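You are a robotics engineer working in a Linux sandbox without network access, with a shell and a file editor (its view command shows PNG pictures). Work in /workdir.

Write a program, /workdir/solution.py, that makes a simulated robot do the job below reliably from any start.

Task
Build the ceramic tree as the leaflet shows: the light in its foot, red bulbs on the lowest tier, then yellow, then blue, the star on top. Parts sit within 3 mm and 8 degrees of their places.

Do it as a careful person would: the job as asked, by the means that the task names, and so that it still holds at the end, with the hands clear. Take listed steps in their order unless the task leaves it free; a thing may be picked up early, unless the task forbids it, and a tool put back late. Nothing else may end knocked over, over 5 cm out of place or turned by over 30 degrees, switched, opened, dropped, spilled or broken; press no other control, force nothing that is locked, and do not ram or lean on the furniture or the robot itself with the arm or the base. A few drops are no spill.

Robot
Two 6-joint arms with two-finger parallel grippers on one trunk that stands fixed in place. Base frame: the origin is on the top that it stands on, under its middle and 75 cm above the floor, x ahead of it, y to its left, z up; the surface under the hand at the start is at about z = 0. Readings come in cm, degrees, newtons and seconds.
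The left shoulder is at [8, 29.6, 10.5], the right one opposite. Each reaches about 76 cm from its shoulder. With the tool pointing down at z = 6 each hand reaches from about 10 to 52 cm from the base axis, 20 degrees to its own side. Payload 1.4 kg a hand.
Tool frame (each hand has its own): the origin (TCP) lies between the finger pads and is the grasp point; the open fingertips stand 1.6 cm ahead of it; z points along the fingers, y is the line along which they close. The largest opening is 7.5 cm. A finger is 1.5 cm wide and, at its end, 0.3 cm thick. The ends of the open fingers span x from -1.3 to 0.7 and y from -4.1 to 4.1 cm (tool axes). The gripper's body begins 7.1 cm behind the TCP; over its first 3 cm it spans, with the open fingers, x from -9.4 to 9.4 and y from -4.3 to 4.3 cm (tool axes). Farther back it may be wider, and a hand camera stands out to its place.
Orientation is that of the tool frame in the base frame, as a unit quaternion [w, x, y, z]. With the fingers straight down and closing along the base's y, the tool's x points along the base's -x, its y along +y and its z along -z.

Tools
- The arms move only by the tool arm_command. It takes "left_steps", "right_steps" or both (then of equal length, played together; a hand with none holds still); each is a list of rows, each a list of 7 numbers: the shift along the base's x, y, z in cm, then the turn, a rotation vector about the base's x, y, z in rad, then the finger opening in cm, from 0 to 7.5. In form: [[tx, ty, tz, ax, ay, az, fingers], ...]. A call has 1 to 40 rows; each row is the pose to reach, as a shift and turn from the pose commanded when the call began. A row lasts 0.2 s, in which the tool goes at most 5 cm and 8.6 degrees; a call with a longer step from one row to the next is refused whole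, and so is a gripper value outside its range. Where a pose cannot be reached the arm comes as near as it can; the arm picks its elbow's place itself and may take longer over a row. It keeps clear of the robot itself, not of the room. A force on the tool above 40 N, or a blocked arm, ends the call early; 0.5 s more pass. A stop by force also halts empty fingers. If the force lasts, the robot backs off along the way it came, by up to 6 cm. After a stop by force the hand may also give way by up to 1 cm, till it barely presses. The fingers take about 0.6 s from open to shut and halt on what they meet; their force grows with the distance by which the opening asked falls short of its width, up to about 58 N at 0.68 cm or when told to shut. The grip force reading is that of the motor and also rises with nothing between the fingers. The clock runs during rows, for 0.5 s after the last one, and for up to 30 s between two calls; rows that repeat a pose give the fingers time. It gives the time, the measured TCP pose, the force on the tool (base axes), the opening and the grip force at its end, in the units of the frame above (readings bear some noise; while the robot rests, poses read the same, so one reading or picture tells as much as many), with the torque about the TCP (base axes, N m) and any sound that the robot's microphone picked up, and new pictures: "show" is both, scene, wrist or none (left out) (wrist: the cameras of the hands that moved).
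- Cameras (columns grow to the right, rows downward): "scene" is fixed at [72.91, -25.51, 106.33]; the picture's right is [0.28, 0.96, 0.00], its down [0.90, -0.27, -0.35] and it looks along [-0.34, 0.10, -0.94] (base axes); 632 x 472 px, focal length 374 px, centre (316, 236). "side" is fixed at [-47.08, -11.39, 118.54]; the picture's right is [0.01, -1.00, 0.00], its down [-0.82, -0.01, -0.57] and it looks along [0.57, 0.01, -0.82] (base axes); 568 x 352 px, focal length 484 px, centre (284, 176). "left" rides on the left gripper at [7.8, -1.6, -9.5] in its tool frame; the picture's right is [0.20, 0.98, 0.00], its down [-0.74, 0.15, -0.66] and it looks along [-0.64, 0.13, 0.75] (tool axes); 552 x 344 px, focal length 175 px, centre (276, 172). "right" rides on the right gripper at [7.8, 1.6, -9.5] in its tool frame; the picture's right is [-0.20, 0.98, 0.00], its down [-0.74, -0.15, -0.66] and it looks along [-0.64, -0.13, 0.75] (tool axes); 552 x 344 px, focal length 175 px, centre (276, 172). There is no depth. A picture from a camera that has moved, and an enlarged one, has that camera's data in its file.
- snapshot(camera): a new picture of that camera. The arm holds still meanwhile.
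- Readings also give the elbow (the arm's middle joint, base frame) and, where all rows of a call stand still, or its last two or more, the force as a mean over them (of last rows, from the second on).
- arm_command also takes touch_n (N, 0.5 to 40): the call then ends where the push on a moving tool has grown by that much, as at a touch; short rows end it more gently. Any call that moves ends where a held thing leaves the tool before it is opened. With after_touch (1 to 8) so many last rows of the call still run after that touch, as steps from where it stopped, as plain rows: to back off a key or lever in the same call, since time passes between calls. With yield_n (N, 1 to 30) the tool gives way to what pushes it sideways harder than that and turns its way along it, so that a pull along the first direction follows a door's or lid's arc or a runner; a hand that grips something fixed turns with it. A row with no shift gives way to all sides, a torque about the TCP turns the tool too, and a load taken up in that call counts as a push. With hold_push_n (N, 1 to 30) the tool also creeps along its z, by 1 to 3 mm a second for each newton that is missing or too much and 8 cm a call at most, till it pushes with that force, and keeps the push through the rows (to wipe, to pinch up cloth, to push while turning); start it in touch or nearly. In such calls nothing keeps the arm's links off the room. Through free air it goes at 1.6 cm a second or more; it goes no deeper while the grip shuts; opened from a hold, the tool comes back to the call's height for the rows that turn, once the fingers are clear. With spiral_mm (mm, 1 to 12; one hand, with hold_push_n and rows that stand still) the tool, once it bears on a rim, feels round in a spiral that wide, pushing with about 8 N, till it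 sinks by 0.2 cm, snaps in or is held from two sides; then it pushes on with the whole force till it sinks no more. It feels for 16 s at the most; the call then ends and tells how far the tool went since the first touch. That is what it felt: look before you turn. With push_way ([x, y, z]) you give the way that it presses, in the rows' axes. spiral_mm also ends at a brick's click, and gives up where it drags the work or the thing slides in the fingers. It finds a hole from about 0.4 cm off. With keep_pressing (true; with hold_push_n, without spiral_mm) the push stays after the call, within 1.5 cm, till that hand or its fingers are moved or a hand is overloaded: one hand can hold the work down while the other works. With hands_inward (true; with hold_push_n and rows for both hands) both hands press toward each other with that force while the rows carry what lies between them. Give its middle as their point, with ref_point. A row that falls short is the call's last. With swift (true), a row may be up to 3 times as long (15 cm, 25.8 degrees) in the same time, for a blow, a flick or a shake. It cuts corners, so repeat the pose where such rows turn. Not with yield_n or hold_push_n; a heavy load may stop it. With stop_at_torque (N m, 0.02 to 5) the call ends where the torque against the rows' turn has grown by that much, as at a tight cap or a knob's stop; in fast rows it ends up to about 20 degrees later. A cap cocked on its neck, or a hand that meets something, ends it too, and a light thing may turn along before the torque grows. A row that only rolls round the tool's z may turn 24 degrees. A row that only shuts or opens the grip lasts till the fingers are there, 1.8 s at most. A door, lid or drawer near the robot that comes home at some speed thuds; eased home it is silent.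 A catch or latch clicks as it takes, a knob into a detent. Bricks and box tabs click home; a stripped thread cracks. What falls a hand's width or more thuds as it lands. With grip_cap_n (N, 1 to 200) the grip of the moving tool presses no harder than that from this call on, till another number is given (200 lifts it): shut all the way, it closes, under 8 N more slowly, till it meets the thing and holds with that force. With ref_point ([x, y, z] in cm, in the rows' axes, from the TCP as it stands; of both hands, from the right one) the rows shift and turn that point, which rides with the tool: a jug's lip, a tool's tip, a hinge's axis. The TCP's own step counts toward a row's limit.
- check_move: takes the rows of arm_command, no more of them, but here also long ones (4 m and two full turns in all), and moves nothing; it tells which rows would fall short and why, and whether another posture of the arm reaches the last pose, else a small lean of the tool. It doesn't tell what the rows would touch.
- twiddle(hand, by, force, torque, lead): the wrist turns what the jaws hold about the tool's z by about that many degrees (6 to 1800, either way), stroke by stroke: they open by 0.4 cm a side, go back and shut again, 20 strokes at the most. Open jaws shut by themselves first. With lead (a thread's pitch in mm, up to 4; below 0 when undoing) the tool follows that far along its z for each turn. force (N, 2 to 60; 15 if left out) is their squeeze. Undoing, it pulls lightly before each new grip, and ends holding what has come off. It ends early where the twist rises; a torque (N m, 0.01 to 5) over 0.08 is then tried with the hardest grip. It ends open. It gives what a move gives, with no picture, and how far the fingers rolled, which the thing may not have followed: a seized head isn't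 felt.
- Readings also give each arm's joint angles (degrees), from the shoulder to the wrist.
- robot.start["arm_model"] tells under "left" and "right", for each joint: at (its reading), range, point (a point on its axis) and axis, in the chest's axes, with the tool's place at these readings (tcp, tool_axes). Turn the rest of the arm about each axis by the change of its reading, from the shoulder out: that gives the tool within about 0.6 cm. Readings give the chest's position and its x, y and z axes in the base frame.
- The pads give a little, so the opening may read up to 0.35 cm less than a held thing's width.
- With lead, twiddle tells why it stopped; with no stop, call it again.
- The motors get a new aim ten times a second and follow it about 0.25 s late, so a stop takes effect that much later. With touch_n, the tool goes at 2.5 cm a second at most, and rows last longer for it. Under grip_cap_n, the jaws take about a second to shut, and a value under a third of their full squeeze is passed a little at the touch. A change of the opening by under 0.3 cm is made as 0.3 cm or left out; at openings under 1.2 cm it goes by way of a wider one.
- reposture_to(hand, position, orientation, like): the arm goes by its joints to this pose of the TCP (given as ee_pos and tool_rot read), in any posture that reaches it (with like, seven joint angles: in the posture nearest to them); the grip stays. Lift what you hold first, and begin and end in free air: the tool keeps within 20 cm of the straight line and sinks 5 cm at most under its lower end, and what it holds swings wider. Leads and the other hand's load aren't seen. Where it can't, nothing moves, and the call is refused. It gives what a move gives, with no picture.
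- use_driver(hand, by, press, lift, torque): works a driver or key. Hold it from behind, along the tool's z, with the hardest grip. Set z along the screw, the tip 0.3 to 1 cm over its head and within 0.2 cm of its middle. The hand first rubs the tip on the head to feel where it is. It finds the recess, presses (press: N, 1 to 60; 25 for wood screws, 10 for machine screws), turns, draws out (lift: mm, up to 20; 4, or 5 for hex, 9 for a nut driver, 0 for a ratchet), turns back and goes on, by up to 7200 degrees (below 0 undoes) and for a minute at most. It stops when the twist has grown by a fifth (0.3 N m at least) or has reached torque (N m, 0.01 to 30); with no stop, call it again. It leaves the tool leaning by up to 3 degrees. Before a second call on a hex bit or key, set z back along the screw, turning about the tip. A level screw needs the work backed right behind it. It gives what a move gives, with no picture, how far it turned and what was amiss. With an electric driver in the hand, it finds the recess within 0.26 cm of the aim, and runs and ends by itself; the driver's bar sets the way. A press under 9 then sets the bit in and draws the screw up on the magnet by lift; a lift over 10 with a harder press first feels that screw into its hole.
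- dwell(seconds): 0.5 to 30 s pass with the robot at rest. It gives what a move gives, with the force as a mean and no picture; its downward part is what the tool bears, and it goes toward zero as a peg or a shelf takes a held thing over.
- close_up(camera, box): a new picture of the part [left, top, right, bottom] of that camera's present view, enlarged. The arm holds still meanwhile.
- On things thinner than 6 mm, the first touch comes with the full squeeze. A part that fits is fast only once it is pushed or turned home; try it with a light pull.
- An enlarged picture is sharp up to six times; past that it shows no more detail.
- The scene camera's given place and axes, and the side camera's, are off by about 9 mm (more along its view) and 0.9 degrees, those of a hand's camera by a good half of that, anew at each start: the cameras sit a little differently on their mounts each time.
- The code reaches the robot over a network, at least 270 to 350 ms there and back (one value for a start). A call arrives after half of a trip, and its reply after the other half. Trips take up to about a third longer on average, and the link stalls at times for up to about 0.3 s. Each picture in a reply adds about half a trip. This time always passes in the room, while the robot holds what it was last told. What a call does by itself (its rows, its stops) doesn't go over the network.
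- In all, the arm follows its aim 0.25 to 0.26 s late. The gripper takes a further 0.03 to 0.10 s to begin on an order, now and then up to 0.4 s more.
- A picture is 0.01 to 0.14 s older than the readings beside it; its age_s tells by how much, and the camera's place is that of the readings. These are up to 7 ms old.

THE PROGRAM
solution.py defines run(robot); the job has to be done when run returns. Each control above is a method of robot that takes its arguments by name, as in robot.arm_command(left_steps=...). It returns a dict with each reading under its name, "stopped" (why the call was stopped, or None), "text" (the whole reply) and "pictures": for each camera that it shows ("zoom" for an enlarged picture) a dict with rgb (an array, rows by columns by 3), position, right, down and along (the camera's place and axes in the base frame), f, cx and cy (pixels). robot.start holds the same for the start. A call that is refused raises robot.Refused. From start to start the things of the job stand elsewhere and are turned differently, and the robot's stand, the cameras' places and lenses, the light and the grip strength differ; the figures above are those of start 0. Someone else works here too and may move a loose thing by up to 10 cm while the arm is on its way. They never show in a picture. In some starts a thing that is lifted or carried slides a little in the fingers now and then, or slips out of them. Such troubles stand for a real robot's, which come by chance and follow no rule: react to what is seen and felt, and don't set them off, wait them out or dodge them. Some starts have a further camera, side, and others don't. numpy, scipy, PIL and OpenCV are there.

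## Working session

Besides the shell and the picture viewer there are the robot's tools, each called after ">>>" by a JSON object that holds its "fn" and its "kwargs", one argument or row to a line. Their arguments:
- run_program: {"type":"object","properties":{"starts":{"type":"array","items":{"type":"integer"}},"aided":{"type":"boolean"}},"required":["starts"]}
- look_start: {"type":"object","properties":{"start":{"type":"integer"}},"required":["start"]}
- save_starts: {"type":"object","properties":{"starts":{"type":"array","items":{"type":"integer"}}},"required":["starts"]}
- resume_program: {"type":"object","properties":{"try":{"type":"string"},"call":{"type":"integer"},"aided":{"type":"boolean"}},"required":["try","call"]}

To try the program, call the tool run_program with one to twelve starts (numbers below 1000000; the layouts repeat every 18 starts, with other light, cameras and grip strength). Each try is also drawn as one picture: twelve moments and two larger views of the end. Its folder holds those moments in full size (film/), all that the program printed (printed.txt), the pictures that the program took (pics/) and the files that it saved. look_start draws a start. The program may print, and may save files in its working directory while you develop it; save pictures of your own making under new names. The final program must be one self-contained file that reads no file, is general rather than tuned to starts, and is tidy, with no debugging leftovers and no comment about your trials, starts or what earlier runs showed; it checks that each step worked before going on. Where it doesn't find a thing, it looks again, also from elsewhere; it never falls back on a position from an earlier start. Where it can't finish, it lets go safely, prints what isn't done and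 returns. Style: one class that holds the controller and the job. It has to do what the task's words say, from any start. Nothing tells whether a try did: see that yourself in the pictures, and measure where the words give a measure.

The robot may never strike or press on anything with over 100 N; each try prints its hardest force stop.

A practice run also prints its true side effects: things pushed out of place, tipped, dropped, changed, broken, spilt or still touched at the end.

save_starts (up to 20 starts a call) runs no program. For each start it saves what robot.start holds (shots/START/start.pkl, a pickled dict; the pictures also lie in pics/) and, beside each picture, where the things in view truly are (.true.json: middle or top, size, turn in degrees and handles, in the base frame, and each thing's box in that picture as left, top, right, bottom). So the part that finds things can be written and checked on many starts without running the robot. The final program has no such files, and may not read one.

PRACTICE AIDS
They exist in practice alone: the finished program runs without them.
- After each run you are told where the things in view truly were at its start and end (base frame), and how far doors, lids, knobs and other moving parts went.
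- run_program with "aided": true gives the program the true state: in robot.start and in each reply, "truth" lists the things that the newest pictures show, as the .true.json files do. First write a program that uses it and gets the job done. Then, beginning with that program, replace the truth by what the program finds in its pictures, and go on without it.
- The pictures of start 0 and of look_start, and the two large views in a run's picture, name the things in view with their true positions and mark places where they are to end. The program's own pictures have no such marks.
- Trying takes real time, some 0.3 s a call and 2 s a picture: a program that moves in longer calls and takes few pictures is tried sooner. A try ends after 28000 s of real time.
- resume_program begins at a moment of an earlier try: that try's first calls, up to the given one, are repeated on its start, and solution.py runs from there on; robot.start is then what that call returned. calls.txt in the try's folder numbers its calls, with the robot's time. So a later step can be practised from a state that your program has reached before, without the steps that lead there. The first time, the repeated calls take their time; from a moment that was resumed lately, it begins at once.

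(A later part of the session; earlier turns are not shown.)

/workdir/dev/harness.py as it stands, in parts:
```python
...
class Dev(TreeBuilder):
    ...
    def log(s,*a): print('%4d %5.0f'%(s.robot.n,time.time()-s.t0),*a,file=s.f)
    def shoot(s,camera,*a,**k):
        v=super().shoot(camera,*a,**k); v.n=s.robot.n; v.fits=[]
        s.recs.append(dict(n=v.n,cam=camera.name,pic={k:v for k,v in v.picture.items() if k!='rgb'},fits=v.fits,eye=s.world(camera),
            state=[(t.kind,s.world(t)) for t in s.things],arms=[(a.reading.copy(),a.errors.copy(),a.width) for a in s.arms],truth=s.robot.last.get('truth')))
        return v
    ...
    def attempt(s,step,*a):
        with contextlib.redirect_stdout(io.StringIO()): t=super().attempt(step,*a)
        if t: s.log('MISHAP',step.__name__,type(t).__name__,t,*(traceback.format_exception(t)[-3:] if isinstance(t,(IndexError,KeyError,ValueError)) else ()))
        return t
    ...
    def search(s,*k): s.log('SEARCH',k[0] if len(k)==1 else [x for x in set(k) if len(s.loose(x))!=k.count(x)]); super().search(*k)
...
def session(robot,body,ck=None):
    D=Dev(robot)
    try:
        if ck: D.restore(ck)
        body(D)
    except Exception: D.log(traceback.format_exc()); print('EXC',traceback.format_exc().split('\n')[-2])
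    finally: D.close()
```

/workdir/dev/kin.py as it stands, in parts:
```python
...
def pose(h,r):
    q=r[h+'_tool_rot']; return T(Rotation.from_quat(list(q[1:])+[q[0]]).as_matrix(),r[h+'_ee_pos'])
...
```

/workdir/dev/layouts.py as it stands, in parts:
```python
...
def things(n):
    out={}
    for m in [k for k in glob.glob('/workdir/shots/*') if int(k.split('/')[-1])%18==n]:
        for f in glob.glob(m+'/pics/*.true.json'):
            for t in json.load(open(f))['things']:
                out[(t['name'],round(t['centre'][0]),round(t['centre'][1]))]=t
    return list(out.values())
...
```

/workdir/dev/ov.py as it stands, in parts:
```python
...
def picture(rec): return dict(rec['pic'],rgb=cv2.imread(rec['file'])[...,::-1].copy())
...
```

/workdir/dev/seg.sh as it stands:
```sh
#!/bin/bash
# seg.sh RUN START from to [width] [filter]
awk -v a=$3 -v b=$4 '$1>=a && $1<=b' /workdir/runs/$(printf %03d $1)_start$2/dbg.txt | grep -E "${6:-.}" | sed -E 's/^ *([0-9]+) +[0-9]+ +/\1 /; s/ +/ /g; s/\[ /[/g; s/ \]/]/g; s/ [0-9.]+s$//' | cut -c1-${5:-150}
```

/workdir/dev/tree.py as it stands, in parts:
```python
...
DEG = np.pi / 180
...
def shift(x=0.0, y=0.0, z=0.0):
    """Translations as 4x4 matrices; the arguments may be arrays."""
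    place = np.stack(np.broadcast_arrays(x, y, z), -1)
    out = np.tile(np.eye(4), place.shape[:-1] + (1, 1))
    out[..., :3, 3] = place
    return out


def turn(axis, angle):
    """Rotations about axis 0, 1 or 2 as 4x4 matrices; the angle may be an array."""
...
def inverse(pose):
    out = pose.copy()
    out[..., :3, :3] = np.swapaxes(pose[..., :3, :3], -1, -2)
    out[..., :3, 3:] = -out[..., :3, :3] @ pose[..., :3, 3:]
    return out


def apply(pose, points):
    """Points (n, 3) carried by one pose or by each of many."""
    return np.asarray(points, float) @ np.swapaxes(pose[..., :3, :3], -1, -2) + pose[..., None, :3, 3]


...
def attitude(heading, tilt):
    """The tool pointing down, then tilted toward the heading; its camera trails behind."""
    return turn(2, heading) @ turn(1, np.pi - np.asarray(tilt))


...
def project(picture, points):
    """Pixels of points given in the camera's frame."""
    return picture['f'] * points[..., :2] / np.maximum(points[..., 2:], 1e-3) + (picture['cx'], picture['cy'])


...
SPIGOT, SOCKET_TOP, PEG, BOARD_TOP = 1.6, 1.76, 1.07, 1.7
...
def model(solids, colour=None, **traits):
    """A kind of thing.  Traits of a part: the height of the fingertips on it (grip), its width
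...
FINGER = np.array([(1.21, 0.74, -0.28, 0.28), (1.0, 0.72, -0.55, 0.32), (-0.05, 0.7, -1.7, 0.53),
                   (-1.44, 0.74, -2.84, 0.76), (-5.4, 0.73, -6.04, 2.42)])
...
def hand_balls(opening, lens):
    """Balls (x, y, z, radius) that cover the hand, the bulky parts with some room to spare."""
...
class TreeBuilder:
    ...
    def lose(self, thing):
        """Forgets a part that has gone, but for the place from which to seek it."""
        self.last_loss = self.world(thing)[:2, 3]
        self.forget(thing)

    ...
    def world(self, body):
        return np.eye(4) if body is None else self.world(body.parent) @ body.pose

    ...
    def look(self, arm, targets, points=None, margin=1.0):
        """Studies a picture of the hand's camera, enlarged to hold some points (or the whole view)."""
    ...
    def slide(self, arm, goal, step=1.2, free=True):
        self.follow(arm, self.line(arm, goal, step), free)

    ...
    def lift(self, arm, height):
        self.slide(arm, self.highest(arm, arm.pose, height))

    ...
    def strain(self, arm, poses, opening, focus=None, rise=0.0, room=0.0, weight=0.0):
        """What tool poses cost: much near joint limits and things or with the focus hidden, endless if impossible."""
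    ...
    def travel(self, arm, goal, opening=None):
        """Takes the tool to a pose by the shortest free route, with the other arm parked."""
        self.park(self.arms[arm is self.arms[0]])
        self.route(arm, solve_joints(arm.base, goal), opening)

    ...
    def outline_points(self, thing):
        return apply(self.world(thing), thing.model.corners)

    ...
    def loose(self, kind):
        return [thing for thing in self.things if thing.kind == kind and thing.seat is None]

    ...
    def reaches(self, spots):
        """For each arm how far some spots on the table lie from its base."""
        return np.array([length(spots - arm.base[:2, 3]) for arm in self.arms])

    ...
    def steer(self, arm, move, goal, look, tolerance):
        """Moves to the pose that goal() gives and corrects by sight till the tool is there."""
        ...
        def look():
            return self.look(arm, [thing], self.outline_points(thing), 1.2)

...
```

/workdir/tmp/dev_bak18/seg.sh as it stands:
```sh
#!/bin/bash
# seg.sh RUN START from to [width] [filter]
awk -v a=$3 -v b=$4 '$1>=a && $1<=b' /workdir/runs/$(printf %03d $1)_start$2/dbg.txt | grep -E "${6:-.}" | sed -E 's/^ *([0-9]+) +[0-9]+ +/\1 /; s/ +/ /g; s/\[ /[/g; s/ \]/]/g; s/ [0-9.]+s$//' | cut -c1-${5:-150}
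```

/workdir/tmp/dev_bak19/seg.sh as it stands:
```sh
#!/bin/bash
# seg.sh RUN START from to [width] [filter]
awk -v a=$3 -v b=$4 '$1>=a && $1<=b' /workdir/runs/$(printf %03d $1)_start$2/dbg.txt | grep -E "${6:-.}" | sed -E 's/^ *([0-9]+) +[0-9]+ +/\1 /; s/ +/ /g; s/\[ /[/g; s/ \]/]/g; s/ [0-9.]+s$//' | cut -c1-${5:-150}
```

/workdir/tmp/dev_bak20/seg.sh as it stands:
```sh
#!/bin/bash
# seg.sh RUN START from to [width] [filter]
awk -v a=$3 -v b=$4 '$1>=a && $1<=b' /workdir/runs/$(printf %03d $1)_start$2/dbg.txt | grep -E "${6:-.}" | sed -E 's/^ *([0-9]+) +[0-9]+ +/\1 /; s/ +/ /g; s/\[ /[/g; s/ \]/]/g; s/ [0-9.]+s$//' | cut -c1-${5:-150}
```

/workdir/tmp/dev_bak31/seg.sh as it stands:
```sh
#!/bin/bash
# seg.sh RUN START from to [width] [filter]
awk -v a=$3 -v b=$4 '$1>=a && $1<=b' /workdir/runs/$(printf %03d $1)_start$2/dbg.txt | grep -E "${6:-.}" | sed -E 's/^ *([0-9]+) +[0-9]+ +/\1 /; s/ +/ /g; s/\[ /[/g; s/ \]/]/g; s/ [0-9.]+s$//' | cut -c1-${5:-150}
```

```bash
cd /workdir; bash dev/seg.sh 33 96 100 203 170 | grep -v " pic " | head -60
```

```text
101 alight [-0.13 0.03 -0.42] miss [0. -0.03 0.] F [1. -0. 0.] w 2.96
103 grip -> 1.08 18.8
104 slide [0. 0. 6.] miss [0.06 -0.06 -0.57] F [-1. -0. -2.] w 1.08
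106 route right [36.1 2.9 8.8] [48. 28. 77. 53. 2. 3.] miss [0.05 0.01 0.13]
108 alight [-0.05 0.04 -3.76] miss [-0.07 -0.01 0.18] F [-1. -0. -0.] w 1.08
110 alight [0.15 -0.03 -0.2] miss [-0.02 0.02 -0.01] F [-0. 1. 0.] w 1.08
111 REL aligned [-0.05 0.02 1.54] tilt [0.14 0.12] yaw -0.0 sd [0.07 0.03 0.06] host [24.26 3.02 0.03] ht 0.0
112 slide [0. -0. -1.74] miss [0.07 0.03 0.22] F [0. 1. 5.] w 1.08
112 REL down [0.01 0.05 0.02] tilt [0.09 0.04] yaw -0.0 sd [0.11 0.06 0.1] host [24.26 3.02 0.03] ht 0.0
113 release -> 1.76 [-0.07 -0.01 -0.01]
114 slide [0. -0. 4.08] miss [-0.02 -0.06 -0.63] F [-0. -0. -1.] w 1.76
115 REL released [-0.06 0.02 0.04] tilt [-0.1 0.03] yaw 0.0 sd [0.1 0.04 0.13] host [24.26 3.03 0.03] ht 0.1
115 PLAN tug large tier [79.22 -9.67 -0.01] pull 13.4 cost -8.9
116 route right [71.7 -17.1 6.2] [9. 52. 62. 8. 1. 45.] miss [-0.21 0.16 0.87]
118 route right [72.1 -17.2 5.3] [9. 54. 61. 8. 1. 45.] miss [0.17 0.08 0.05]
120 slide [1.26 0.23 -2.52] miss [0.01 -0.09 -0.15] F [-3. 1. -1.] w 2.36
122 tug [2.28 0.74 -2.12] miss [0.56 0.14 1.65] F [-5. -1. 0.] w 2.36
123 grip -> 1.96 15.7
124 TEXT stopped in row 15 (right hand): the held thing left the tool; the commanded pose is now the measured one
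124 MISHAP slide RuntimeError the right arm was stopped: stopped in row 15 (right hand): the held thing left the tool; the commanded pose is now the measured one
125 release -> 2.4 [-0. -0.03 -0.01]
126 slide [0. 0. 6.] miss [-0.03 0.12 -0.89] F [-2. -0. -1.] w 2.4
127 SEARCH large tier
129 route right [26.2 -47. 40.5] [-41. -24. 72. 66. -1. 0.] miss [0.03 0.05 0.77]
132 PLAN tug large tier [78.98 -9.44 -0.] pull 13.1 cost -8.6
133 route right [71.6 -17.1 5.8] [7. 54. 60. 10. -7. 39.] miss [-0.08 -0.01 0.54]
135 route right [71.6 -16.7 5.3] [11. 55. 57. 15. 9. 43.] miss [0.07 0.09 -0.03]
137 slide [1.37 0.39 -2.42] miss [0. 0.13 -0.01] F [-4. -2. 0.] w 2.4
139 tug [2.25 0.59 -2.27] miss [0.46 0.09 1.78] F [-6. -1. 1.] w 2.4
140 grip -> 0.0 1.2
142 slide [-12.57 -3.61 0.8] miss [-0.08 -0.31 -0.83] F [1. 1. -1.] w 0.0
143 release -> 2.4 [0.37 0.72 0.51]
144 slide [0. 0. 6.] miss [-0.1 0.06 -0.91] F [1. 1. -1.] w 2.4
145 SEARCH large tier
147 route right [26. -47.2 40.5] [-41. -25. 74. 65. -1. -0.] miss [-0.15 -0.14 0.73]
150 PLAN tug large tier [80.45 -8.82 -0.] pull 14.7 cost -6.0
152 route right [70.7 -7.7 5.9] [17. 55. 59. 6. 0. 45.] miss [0.41 -0.12 0.66]
154 route right [69.9 -7.6 3.9] [17. 55. 62. 5. 1. 45.] miss [-0.38 -0.04 -1.31]
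156 slide [1.82 0.5 -1.09] miss [0.23 -0.21 0.72] F [-3. -0. -1.] w 2.4
158 slide [-0.23 -0.05 -0.78] miss [-0.04 0.04 0.07] F [0. -0. 1.] w 2.4
160 tug [2.35 0.69 -2.35] miss [0.53 0.1 1.87] F [-7. -3. 2.] w 2.4
161 grip -> 0.0 44.8
163 slide [-14.13 -4.09 0.8] miss [-0.12 0.18 -1.02] F [2. 1. -0.] w 0.0
164 release -> 2.4 [-0.05 0.05 -0.13]
165 slide [-0. -0. 6.] miss [-0.09 0.2 -0.87] F [-1. -1. -2.] w 2.4
166 SEARCH large tier
168 route right [26.3 -46.8 40.2] [-40. -24. 73. 66. -1. 0.] miss [0.09 0.2 0.46]
173 MAKEWAY?
174 route right [63.1 -12.9 20.3] [18. 44. 37. 49. 3. 2.] miss [0.09 -0. 0.46]
175 MISHAP advance LookupError no large tier can be brought to its place
175 SEARCH large tier
177 route right [26. -47. 39.4] [-41. -25. 76. 65. -1. -1.] miss [-0.2 0.02 -0.32]
182 MAKEWAY?
183 route right [63. -12.8 20.2] [18. 43. 38. 49. 3. 2.] miss [-0.06 0.1 0.4]
184 MISHAP advance LookupError no large tier can be brought to its place
184 SEARCH large tier
186 route right [26.3 -46.9 39.2] [-40. -25. 76. 65. -1. -1.] miss [0.17 0.05 -0.49]
191 MAKEWAY?
192 route right [63. -12.9 20.4] [18. 44. 37. 49. 3. 2.] miss [-0. -0.04 0.61]
193 MISHAP advance LookupError no large tier can be brought to its place
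```

```bash
cd /workdir; export OMP_NUM_THREADS=1 OPENBLAS_NUM_THREADS=1; python3 dev/ov.py 33:96 2 640 121 138 159 165 2>&1 | tail -3; ls runs/033_start96/pics | sed -n 60,100p | tr '\n' ' '; ls runs/033_start96/film
```

```text
    R=load(sys.argv[1]); mont([draw(R[abs(int(n))],plain=int(n)<0) for n in sys.argv[4:]],'/workdir/tmp/m.png',int(sys.argv[2]),int(sys.argv[3]))
                                    ~^^^^^^^^^^^^^
KeyError: 165
045_right.png 047_zoom.json 047_zoom.png 049_right.json 049_right.png 050_zoom.json 050_zoom.png 052_right.json 052_right.png 053_right.json 053_right.png 056_zoom.json 056_zoom.png 057_zoom.json 057_zoom.png 060_right.json 060_right.png 061_zoom.json 061_zoom.png 063_right.json 063_right.png 066_right.json 066_right.png 068_zoom.json 068_zoom.png 071_zoom.json 071_zoom.png 075_zoom.json 075_zoom.png 079_zoom.json 079_zoom.png 084_zoom.json 084_zoom.png 086_right.json 086_right.png 089_right.json 089_right.png 091_zoom.json 091_zoom.png 093_zoom.json 093_zoom.png 00_0s.png
01_21s.png
02_46s.png
03_67s.png
04_86s.png
05_111s.png
06_131s.png
07_168s.png
08_204s.png
09_243s.png
10_310s.png
11_356s.png
```

View /workdir/tmp/m.png

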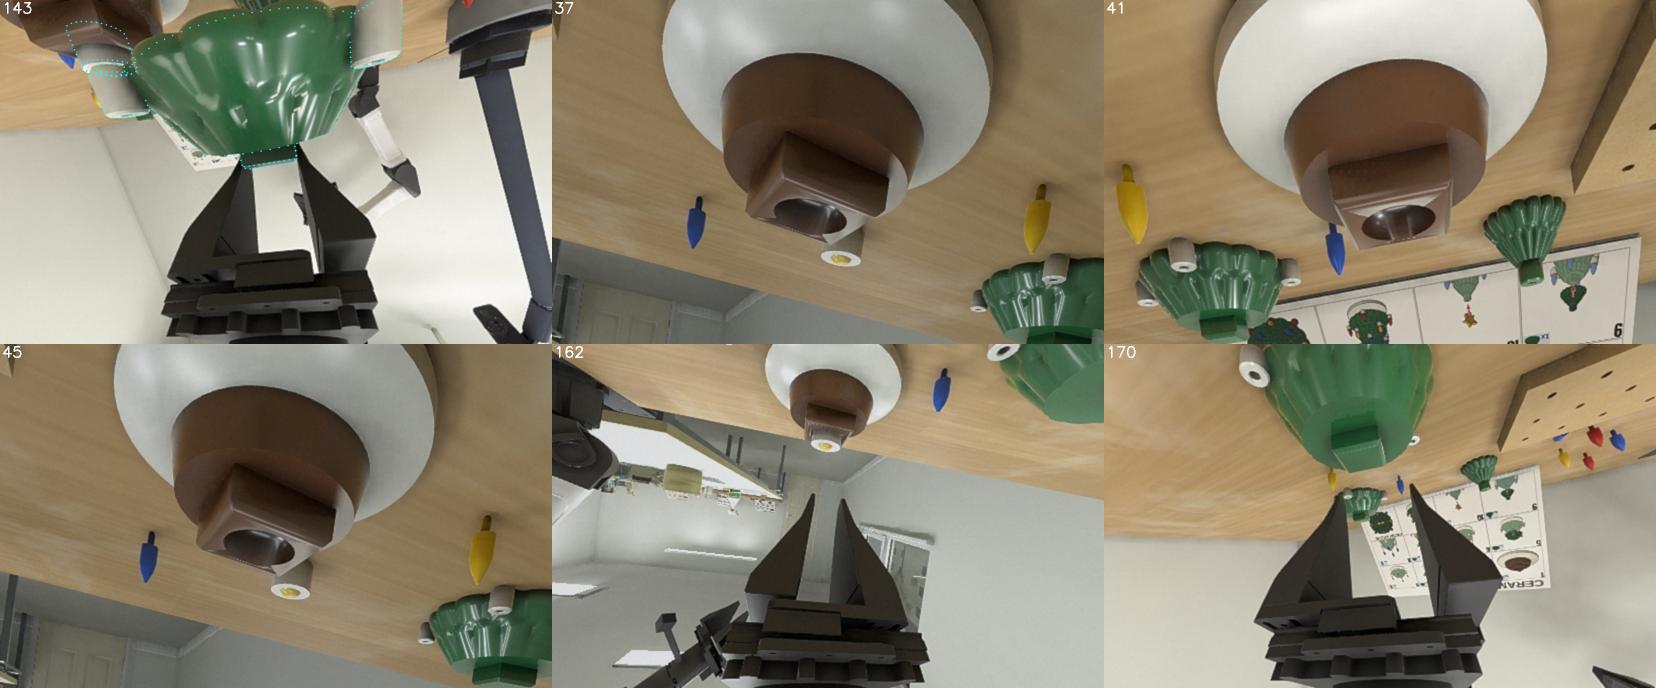

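```bash
cd /workdir; export OMP_NUM_THREADS=1 OPENBLAS_NUM_THREADS=1; python3 dev/ov.py 33:96 2 552 119 121 138 159 2>&1 | tail -3
```

```text
(no output)
```

View /workdir/tmp/m.png

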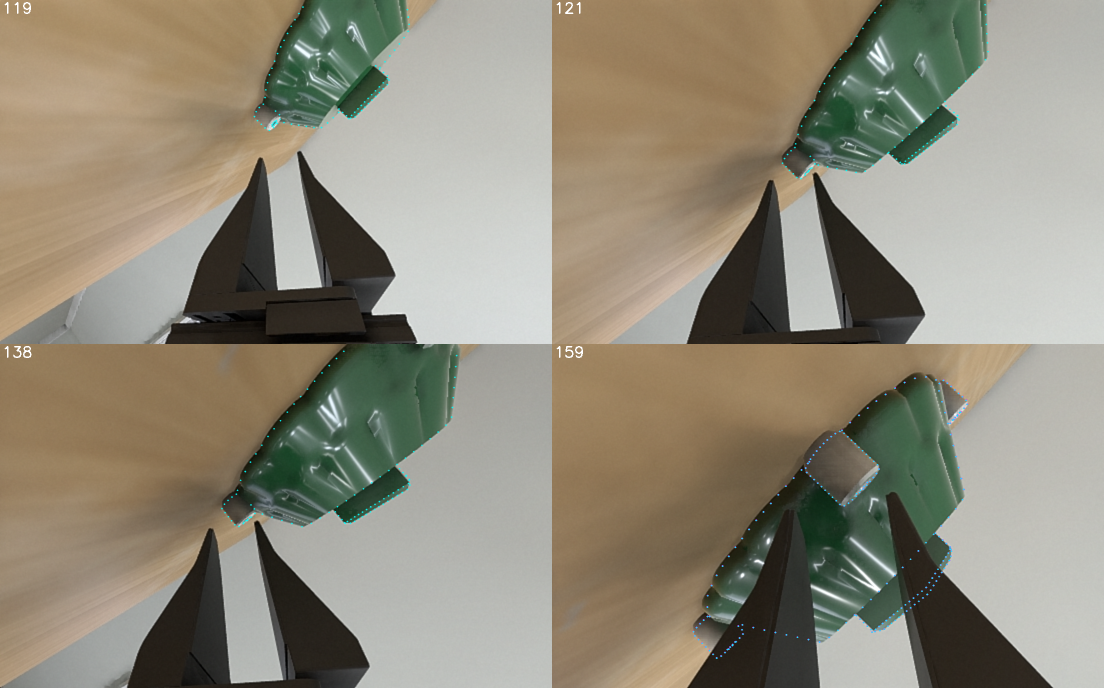

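```bash
cd /workdir; cat > tmp/drag.py <<'E'
from harness import *
def drag(D,kind,N,r=3.2,pull=10):
    tier=D.loose(kind)[0]; reaches=D.reaches(tier.pose[:2,3]); arm=D.arms[reaches.argmin()]
    heading=np.arctan2(*(tier.pose-arm.base)[1::-1,3]); away=turn(2,heading)[:3,0]
    swings,tilts,rolls=np.mgrid[-15:16:7.5,30:86:2.5,-90:91:7.5].reshape(3,-1)*DEG
    holds=attitude(heading+swings,tilts)@turn(2,rolls)@shift(-FINGER[0,1],0,-FINGER[0,0])
    top=tier.model.height-SPIGOT
    poses=shift(*(tier.pose[:3,3]-r*away+Z*(top+0.7)))@holds
    cost=D.strain(arm,poses,0.0,weight=N)
    for p in (pull/2,pull):
        left=np.isfinite(cost); cost[left]=np.maximum(cost[left],D.strain(arm,shift(*-p*away)@poses[left],0.0))
    k=cost.argmin(); D.log('DRAG',tier.pose[:3,3],reaches,cost[k],swings[k]/DEG,tilts[k]/DEG,rolls[k]/DEG,np.isfinite(cost).sum())
    if not np.isfinite(cost[k]): return
    hold=inverse(tier.pose)@poses[k]
    D.travel(arm,shift(*3*(Z-away))@tier.pose@hold,0.0); D.look(arm,[tier])
    D.steer(arm,D.slide,lambda: tier.pose@hold,lambda:D.look(arm,[tier],D.outline_points(tier),1.2),0.3)
    start=shift(z=-0.7)@arm.pose
    D.burden=lambda arm:-N
    D.slide(arm,start,0.8,False); D.look(arm,[tier])
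    for k in range(2):
        D.slide(arm,shift(*-pull/2*(k+1)*away)@start,0.8,False); D.shoot(arm.camera)
    del D.burden
    D.lift(arm,5); D.lose(tier); D.look(arm,[]); D.search(kind); D.log('AFTER',D.loose(kind)[0].pose[:3,3])
E
cat > solution.py <<'E'
import sys; sys.path[:0]=['/workdir/dev','/workdir/tmp']
from harness import *
from drag import drag
def body(D):
    D.attempt(drag,D,'large tier',3.5)
def run(robot): session(robot,body,'/workdir/runs/033_start96/ck_115.pkl')
E
```

```text
(no output)
```

>>> {"fn": "resume_program", "kwargs": {
  "try": "033_start96",
  "call": 115
}}

```text
start 96: the program ran to its end; ended at 216 s after 17 calls; force stops 0; side effects: none; picture: runs/034_start96/film.png
truly, at the start (base frame, cm): tree foot middle [53.1, -1.0, 2.8], turned -3.0 degrees; battery light middle [59.9, -12.9, 1.3], turned 119.0 degrees; large tree tier middle [80.0, -9.6, 3.0], turned 14.0 degrees; red peg bulb middle [9.3, -7.4, 1.9], turned 73.0 degrees; red peg bulb middle [31.3, 12.0, 1.9], turned -124.0 degrees; red peg bulb middle [9.8, 15.5, 1.9], turned 26.0 degrees; red peg bulb middle [25.8, 24.5, 1.9], turned -60.0 degrees; medium tree tier middle [69.1, 13.0, 2.8], turned -8.0 degrees; yellow peg bulb middle [31.9, 18.4, 1.9], turned -119.0 degrees; yellow peg bulb middle [65.6, -0.6, 1.9], turned -155.0 degrees; yellow peg bulb middle [29.1, -5.8, 1.9], turned 104.0 degrees; yellow peg bulb middle [16.1, 13.2, 1.9], turned -24.0 degrees; small tree tier middle [28.8, -12.8, 2.6], turned 92.0 degrees; blue peg bulb middle [49.6, -15.5, 1.9], turned -127.0 degrees; blue peg bulb middle [58.2, 8.9, 1.9], turned 84.0 degrees; blue peg bulb middle [26.3, 16.9, 1.9], turned -166.0 degrees
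truly, at the end (base frame, cm): tree foot middle [40.8, -19.8, 2.8], turned 61.0 degrees; battery light middle [40.7, -19.9, 5.7], turned 92.0 degrees; large tree tier middle [79.6, -9.7, 3.0], turned 13.0 degrees; red peg bulb middle [9.3, -7.4, 1.9], turned 73.0 degrees; red peg bulb middle [31.3, 12.0, 1.9], turned -124.0 degrees; red peg bulb middle [9.8, 15.5, 1.9], turned 26.0 degrees; red peg bulb middle [25.8, 24.5, 1.9], turned -60.0 degrees; medium tree tier middle [69.1, 13.0, 2.8], turned -8.0 degrees; yellow peg bulb middle [31.9, 18.4, 1.9], turned -119.0 degrees; yellow peg bulb middle [65.6, -0.6, 1.9], turned -155.0 degrees; yellow peg bulb middle [29.1, -5.8, 1.9], turned 104.0 degrees; yellow peg bulb middle [16.1, 13.2, 1.9], turned -24.0 degrees; small tree tier middle [28.8, -12.8, 2.6], turned 92.0 degrees; blue peg bulb middle [37.0, 3.1, 2.6], turned -65.0 degrees; blue peg bulb middle [58.2, 8.9, 1.9], turned 84.0 degrees; blue peg bulb middle [26.3, 16.9, 1.9], turned -166.0 degrees
```

```bash
cd /workdir; bash dev/seg.sh 34 96 100 203 170 | head -26; ls runs/034_start96/pics | grep png | tr '\n' ' '
```

```text
115 DRAG [79.22 -9.67 -0.01] [82.48 75.35] 4.166425753090188 -7.499999999999999 65.0 45.0 699
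116 route right [72.2 -11.8 10.] [14. 51. 62. 2. 6. 47.] miss [-0.27 0.22 0.91]
117 pic right f174 large:0.80/1
118 slide [3.19 0.51 -3.78] miss [0.29 -0.04 0.12] F [-3. -0. 0.] w 0.0
119 pic right f229 large:0.85/3
120 slide [0. 0. -0.7] miss [0.12 0. -0.13] F [1. -0. 5.] w 0.0
121 pic right f174 large:0.76/4
122 slide [-4.96 -1.32 -0.02] miss [-1. -0.6 -4.11] F [4. 1. 1.] w 0.0
124 slide [-3.85 -0.73 4.12] miss [-1.31 -0.27 -4.13] F [2. -0. -0.] w 0.0
126 slide [0. -0. 5.] miss [-0.05 0.01 -1.1] F [1. 0. -1.] w 0.0
127 pic right f174
127 SEARCH large tier
128 pic right f174
129 route right [26.3 -47. 40.3] [-40. -25. 74. 65. -1. 0.] miss [0.19 0. 0.57]
130 pic scene f1021 foot:1.00/0 medium:0.93/0 small:0.89/0 tip:0.96/0 star:0.84/0 light:0.65/0 yellow:1.00/0 yellow:1.00/0 yellow:1.00/0 red:1.00/0 red:1.00/0 red:1.00/0 
131 pic scene f1024 medium:0.88/0 tip:0.96/0 star:0.84/0 yellow:1.00/0 red:1.00/0 blue:1.00/0 blue:1.00/0 yellow:1.00/0 blue:0.92/0 board:1.00/0
132 pic scene f1024 foot:0.99/0 medium:0.94/0 light:0.71/0 yellow:1.00/0 blue:0.92/0 large:0.87/0 0.2s +large[79.1 -9.8 -0.]
132 AFTER [79.06 -9.8 -0.]
132 leaflet [53.45 23.06 0.02] yaw 89 tilt 0.2 seen 0 sd [1.41 0.57 0.5]
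132 small tier [27.89 -12.91 -0.01] yaw 2 tilt 0.0 seen 14 sd [0.34 0.15 0.15]
132 tip [44.23 14.41 0.] yaw -6 tilt 0.0 seen 17 sd [0.46 0.24 0.15]
132 star [24.24 3. 0.68] yaw 90 tilt 0.2 seen 11 sd [0.68 0.17 0.19]
132 yellow bulb [28.27 -5.93 -0.] yaw 0 tilt 0.1 seen 10 sd [0.1 0.16 0.15]
132 yellow bulb [30.98 18.53 -0.] yaw 0 tilt 0.1 seen 12 sd [0.1 0.25 0.16]
132 yellow bulb [15.05 13.28 0.] yaw 0 tilt 0.2 seen 8 sd [0.1 0.24 0.2]
132 red bulb [24.83 24.65 0.] yaw 0 tilt 0.1 seen 7 sd [0.1 0.29 0.18]
141_zoom.png 144_right.png 146_zoom.png 148_right.png 150_right.png 153_right.png 155_right.png 156_right.png 158_zoom.png 159_zoom.png 160_zoom.png 
```

```bash
cd /workdir; cat > tmp/drag.py <<'E'
from harness import *
def camtest(D):
    arm=D.arms[1]
    for t,r in ((65,0),(70,22),(58,0)):
        pose=shift(58,-32,9)@attitude(0,t*DEG)@turn(2,r*DEG)
        D.travel(arm,pose,0.0)
        for z in (6,4.5,3,1.5,0):
            D.attempt(D.slide,arm,shift(z=z-9)@pose,0.8,False)
            D.log('CAM',t,r,'cmd',z,'tcp',arm.pose[:3,3],'lens',D.world(arm.camera)[:3,3],'tilt %.1f'%(np.arccos(-arm.pose[2,2])/DEG),'tip %.2f'%apply(arm.pose,[(0.74,0,1.21)])[0,2])
        D.lift(arm,7)
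def hook(D,kind,N,pull=10,behind=1.1,wr=3):
    tier=D.loose(kind)[0]; reaches=D.reaches(tier.pose[:2,3]); arm=D.arms[reaches.argmin()]
    heading=np.arctan2(*(tier.pose-arm.base)[1::-1,3]); away=turn(2,heading)[:3,0]
    swings,tilts,rolls=np.mgrid[-15:16:7.5,30:76:2.5,-60:61:7.5].reshape(3,-1)*DEG
    holds=attitude(heading+swings,tilts)@turn(2,rolls)@shift(-FINGER[0,1],0,-FINGER[0,0])
    poses=shift(*(apply(tier.pose,tier.model.sockets)+behind*away+Z*1.7).T)[:,None]@holds
    D.things.remove(tier); cost=D.strain(arm,poses,0.0,weight=N,room=-0.15)+wr*rolls**2+8*tilts; D.things.append(tier)
    for p in (pull/2,pull):
        left=np.isfinite(cost); cost[left]=np.maximum(cost[left],D.strain(arm,shift(*-p*away)@poses[left],0.0,room=-0.15))
    k=cost.argmin(); j=k%len(holds); D.log('HOOK',tier.pose[:3,3],reaches,cost.min(),swings[j]/DEG,tilts[j]/DEG,rolls[j]/DEG,np.isfinite(cost).sum())
    if not np.isfinite(cost.min()): return
    hold=inverse(tier.pose)@poses.reshape(-1,4,4)[k]
    D.travel(arm,shift(*3.5*(Z-away))@tier.pose@hold,0.0); D.look(arm,[tier])
    D.steer(arm,D.slide,lambda: shift(z=0.8)@tier.pose@hold,lambda:D.look(arm,[tier],D.outline_points(tier),1.2),0.15)
    start=tier.pose@hold
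    D.burden=lambda arm:-N
    D.slide(arm,start,0.8,False); D.shoot(arm.camera)
    for k in range(3):
        D.slide(arm,shift(*-pull/3*(k+1)*away)@start,0.8,False); D.shoot(arm.camera)
    del D.burden
    D.lift(arm,5); D.lose(tier); D.look(arm,[]); D.search(kind); D.log('AFTER',D.loose(kind)[0].pose[:3,3])
E
cat > solution.py <<'E'
import sys; sys.path[:0]=['/workdir/dev','/workdir/tmp']
from harness import *
from drag import *
def body(D):
    D.attempt(camtest,D)
    D.attempt(hook,D,'large tier',3.5)
def run(robot): session(robot,body,'/workdir/runs/033_start96/ck_115.pkl')
E
```

```text
(no output)
```

>>> {"fn": "resume_program", "kwargs": {
  "try": "033_start96",
  "call": 115
}}

```text
start 96: the program ran to its end; ended at 261 s after 40 calls; force stops 0; side effects: none; picture: runs/035_start96/film.png
truly, at the start (base frame, cm): tree foot middle [53.1, -1.0, 2.8], turned -3.0 degrees; battery light middle [59.9, -12.9, 1.3], turned 119.0 degrees; large tree tier middle [80.0, -9.6, 3.0], turned 14.0 degrees; red peg bulb middle [9.3, -7.4, 1.9], turned 73.0 degrees; red peg bulb middle [31.3, 12.0, 1.9], turned -124.0 degrees; red peg bulb middle [9.8, 15.5, 1.9], turned 26.0 degrees; red peg bulb middle [25.8, 24.5, 1.9], turned -60.0 degrees; medium tree tier middle [69.1, 13.0, 2.8], turned -8.0 degrees; yellow peg bulb middle [31.9, 18.4, 1.9], turned -119.0 degrees; yellow peg bulb middle [65.6, -0.6, 1.9], turned -155.0 degrees; yellow peg bulb middle [29.1, -5.8, 1.9], turned 104.0 degrees; yellow peg bulb middle [16.1, 13.2, 1.9], turned -24.0 degrees; small tree tier middle [28.8, -12.8, 2.6], turned 92.0 degrees; blue peg bulb middle [49.6, -15.5, 1.9], turned -127.0 degrees; blue peg bulb middle [58.2, 8.9, 1.9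], turned 84.0 degrees; blue peg bulb middle [26.3, 16.9, 1.9], turned -166.0 degrees
truly, at the end (base frame, cm): tree foot middle [40.8, -19.8, 2.8], turned 61.0 degrees; battery light middle [40.7, -19.9, 5.7], turned 92.0 degrees; large tree tier middle [78.4, -10.3, 3.0], turned 3.0 degrees; red peg bulb middle [9.3, -7.4, 1.9], turned 73.0 degrees; red peg bulb middle [31.3, 12.0, 1.9], turned -124.0 degrees; red peg bulb middle [9.8, 15.5, 1.9], turned 26.0 degrees; red peg bulb middle [25.8, 24.5, 1.9], turned -60.0 degrees; medium tree tier middle [69.1, 13.0, 2.8], turned -8.0 degrees; yellow peg bulb middle [31.9, 18.4, 1.9], turned -119.0 degrees; yellow peg bulb middle [65.6, -0.6, 1.9], turned -155.0 degrees; yellow peg bulb middle [29.1, -5.8, 1.9], turned 104.0 degrees; yellow peg bulb middle [16.1, 13.2, 1.9], turned -24.0 degrees; small tree tier middle [28.8, -12.8, 2.6], turned 92.0 degrees; blue peg bulb middle [37.0, 3.1, 2.6], turned -65.0 degrees; blue peg bulb middle [58.2, 8.9, 1.9], turned 84.0 degrees; blue peg bulb middle [26.3, 16.9, 1.9], turned -166.0 degrees
```

```bash
cd /workdir; bash dev/seg.sh 35 96 100 203 150 "CAM|HOOK|AFTER|MISHAP|slide|TEXT" | head -60; ls runs/035_start96/pics | grep png | tr '\n' ' '
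```

```text
117 slide [0.12 -0.27 -3.55] miss [0.1 0.05 0.02] F [-0. 1. 2.] w 0.0
117 CAM 65 0 cmd 6 tcp [58.1 -31.95 6.02] lens [47.28 -30.83 2.73] tilt 65.1 tip 4.84
118 slide [-0.1 -0.05 -1.52] miss [0.09 -0.11 -0.02] F [-3. -0. 5.] w 0.0
118 CAM 65 0 cmd 4.5 tcp [58.09 -32.11 4.48] lens [47.29 -30.97 1.15] tilt 65.3 tip 3.31
119 slide [-0.09 0.11 -1.48] miss [0.09 0.1 1.33] F [-5. -2. 16.] w 0.0
119 CAM 65 0 cmd 3 tcp [58.09 -31.9 4.33] lens [47.28 -30.79 1.] tilt 65.3 tip 3.16
120 slide [-0.09 -0.1 -2.83] miss [0.06 -0.03 2.78] F [-12. -1. 24.] w 0.0
120 CAM 65 0 cmd 1.5 tcp [58.06 -32.03 4.28] lens [47.29 -30.91 0.85] tilt 65.9 tip 3.11
121 slide [-0.06 0.03 -4.28] miss [0.01 0.09 3.99] F [-18. -2. 34.] w 0.0
121 CAM 65 0 cmd 0 tcp [58.01 -31.91 3.99] lens [47.24 -30.81 0.55] tilt 66.0 tip 2.83
122 slide [-0. 0. 7.] miss [0.29 -0.04 -0.37] F [-0. -1. -1.] w 0.0
124 slide [0.1 -0. -3.34] miss [-0.15 -0.11 0.] F [0. 1. 1.] w 0.0
124 CAM 70 22 cmd 6 tcp [57.85 -32.11 6.] lens [47.7 -28.24 2.66] tilt 70.2 tip 4.95
125 slide [0.15 0.11 -1.5] miss [-0.07 0.12 0.07] F [-0. 0. 0.] w 0.0
125 CAM 70 22 cmd 4.5 tcp [57.93 -31.88 4.57] lens [47.75 -28.05 1.25] tilt 70.1 tip 3.51
126 slide [0.07 -0.12 -1.57] miss [0.21 0.13 1.6] F [-4. -1. 7.] w 0.0
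126 CAM 70 22 cmd 3 tcp [58.21 -31.87 4.6] lens [48.1 -28.09 1.06] tilt 71.7 tip 3.57
127 slide [-0.21 -0.13 -3.1] miss [0.63 0.27 3.42] F [-8. -3. 14.] w 0.0
127 CAM 70 22 cmd 1.5 tcp [58.63 -31.73 4.92] lens [48.65 -27.98 0.99] tilt 74.3 tip 3.94
128 slide [-0.63 -0.27 -4.92] miss [1.1 0.21 5.32] F [-11. -6. 22.] w 0.0
128 CAM 70 22 cmd 0 tcp [59.1 -31.79 5.32] lens [49.3 -28.02 0.97] tilt 77.2 tip 4.40
129 slide [0. 0. 7.] miss [-0.02 -0.02 -0.33] F [-1. 0. -2.] w 0.0
131 slide [-0.01 0.21 -3.3] miss [-0.02 0.12 -0.] F [1. -1. 1.] w 0.0
131 CAM 58 0 cmd 6 tcp [57.98 -31.88 6.] lens [46.84 -30.8 4.08] tilt 58.0 tip 4.73
132 slide [0.02 -0.12 -1.5] miss [-0.13 -0.17 0.03] F [-1. 1. -1.] w 0.0
132 CAM 58 0 cmd 4.5 tcp [57.87 -32.17 4.53] lens [46.73 -30.96 2.65] tilt 57.7 tip 3.25
133 slide [0.13 0.17 -1.53] miss [-0.13 0.13 0.11] F [0. 0. -0.] w 0.0
133 CAM 58 0 cmd 3 tcp [57.87 -31.87 3.11] lens [46.71 -30.8 1.28] tilt 57.5 tip 1.84
134 slide [0.13 -0.13 -1.61] miss [-0.16 -0.13 0.86] F [-4. 0. 9.] w 0.0
134 CAM 58 0 cmd 1.5 tcp [57.84 -32.13 2.36] lens [46.67 -31.03 0.55] tilt 57.4 tip 1.08
135 slide [0.16 0.13 -2.36] miss [-0.15 0.01 2.25] F [-8. -2. 21.] w 0.0
135 CAM 58 0 cmd 0 tcp [57.85 -31.99 2.25] lens [46.69 -30.91 0.42] tilt 57.5 tip 0.98
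136 slide [0. 0. 7.] miss [0.07 0.11 -0.4] F [-1. 0. -1.] w 0.0
136 HOOK [79.22 -9.67 -0.01] [82.48 75.35] 13.571478929672425 -14.999999999999998 57.5 45.0 117
139 slide [3.34 1.05 -3.47] miss [-0.08 0.1 -0.03] F [-3. -1. -1.] w 0.0
141 slide [0.1 0.02 -0.67] miss [0.32 -0.03 -0.26] F [1. 0. 4.] w 0.0
143 slide [-3.52 -0.87 0.25] miss [0.64 -0.01 0.01] F [5. 1. 3.] w 0.0
145 slide [-3.85 -0.88 -0.] miss [-0.02 -0.42 -1.57] F [3. 1. 3.] w 0.0
147 slide [-3.16 -0.64 1.57] miss [-0.04 -0.43 -1.59] F [2. 1. 1.] w 0.0
149 slide [0. 0. 5.] miss [-0.09 0.13 -0.86] F [1. -0. -1.] w 0.0
155 AFTER [77.83 -10.48 -0.]
142_zoom.png 169_right.png 171_right.png 173_right.png 176_right.png 178_right.png 180_right.png 182_right.png 183_right.png 186_zoom.png 187_zoom.png 188_zoom.png 
```

```bash
cd /workdir; cat > solution.py <<'E'
import sys; sys.path[:0]=['/workdir/dev','/workdir/tmp']
from harness import *
def body(D):
    arm=D.arms[1]; cam=[c for c in D.cameras if c.name=='scene'][0]; out=[]
    for h,t,r in ((0,70,90),(0,70,0),(0,70,-90)):
        pose=shift(62,-28,30)@attitude(h*DEG,t*DEG)@turn(2,r*DEG)
        D.travel(arm,pose,2.0)
        lens=apply(inverse(cam.pose),[D.world(arm.camera)[:3,3]])[0]
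        v=D.shoot(cam,project(cam.picture,lens),4.0); im=np.ascontiguousarray(v.picture['rgb']).copy()
        for b in hand_balls(2.0,arm.camera.pose[:3,3])[-2:].tolist()+[list(arm.camera.pose[:3,3])+[0.1]]:
            c=apply(inverse(cam.pose)@arm.pose,[b[:3]])[0]; px=project(v.picture,c)
            cv2.circle(im,(int(px[0]),int(px[1])),int(b[3]*v.picture['f']/c[2]),(255,0,0),1)
        out.append(im)
    cv2.imwrite('/workdir/tmp/m.png',np.hstack(out)[...,::-1]); cv2.imwrite('camshape.png',np.hstack(out)[...,::-1])
def run(robot): session(robot,body,'/workdir/runs/033_start96/ck_115.pkl')
E
```

```text
(no output)
```

>>> {"fn": "resume_program", "kwargs": {
  "try": "033_start96",
  "call": 115
}}

```text
start 96: the program ran to its end; ended at 200 s after 6 calls; force stops 0; side effects: none; picture: runs/036_start96/film.png
truly, at the start (base frame, cm): tree foot middle [53.1, -1.0, 2.8], turned -3.0 degrees; battery light middle [59.9, -12.9, 1.3], turned 119.0 degrees; large tree tier middle [80.0, -9.6, 3.0], turned 14.0 degrees; red peg bulb middle [9.3, -7.4, 1.9], turned 73.0 degrees; red peg bulb middle [31.3, 12.0, 1.9], turned -124.0 degrees; red peg bulb middle [9.8, 15.5, 1.9], turned 26.0 degrees; red peg bulb middle [25.8, 24.5, 1.9], turned -60.0 degrees; medium tree tier middle [69.1, 13.0, 2.8], turned -8.0 degrees; yellow peg bulb middle [31.9, 18.4, 1.9], turned -119.0 degrees; yellow peg bulb middle [65.6, -0.6, 1.9], turned -155.0 degrees; yellow peg bulb middle [29.1, -5.8, 1.9], turned 104.0 degrees; yellow peg bulb middle [16.1, 13.2, 1.9], turned -24.0 degrees; small tree tier middle [28.8, -12.8, 2.6], turned 92.0 degrees; blue peg bulb middle [49.6, -15.5, 1.9], turned -127.0 degrees; blue peg bulb middle [58.2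, 8.9, 1.9], turned 84.0 degrees; blue peg bulb middle [26.3, 16.9, 1.9], turned -166.0 degrees
truly, at the end (base frame, cm): tree foot middle [40.8, -19.8, 2.8], turned 61.0 degrees; battery light middle [40.7, -19.9, 5.7], turned 92.0 degrees; large tree tier middle [80.0, -9.6, 3.0], turned 14.0 degrees; red peg bulb middle [9.3, -7.4, 1.9], turned 73.0 degrees; red peg bulb middle [31.3, 12.0, 1.9], turned -124.0 degrees; red peg bulb middle [9.8, 15.5, 1.9], turned 26.0 degrees; red peg bulb middle [25.8, 24.5, 1.9], turned -60.0 degrees; medium tree tier middle [69.1, 13.0, 2.8], turned -8.0 degrees; yellow peg bulb middle [31.9, 18.4, 1.9], turned -119.0 degrees; yellow peg bulb middle [65.6, -0.6, 1.9], turned -155.0 degrees; yellow peg bulb middle [29.1, -5.8, 1.9], turned 104.0 degrees; yellow peg bulb middle [16.1, 13.2, 1.9], turned -24.0 degrees; small tree tier middle [28.8, -12.8, 2.6], turned 92.0 degrees; blue peg bulb middle [37.0, 3.1, 2.6], turned -65.0 degrees; blue peg bulb middle [58.2, 8.9, 1.9], turned 84.0 degrees; blue peg bulb middle [26.3, 16.9, 1.9], turned -166.0 degrees
```

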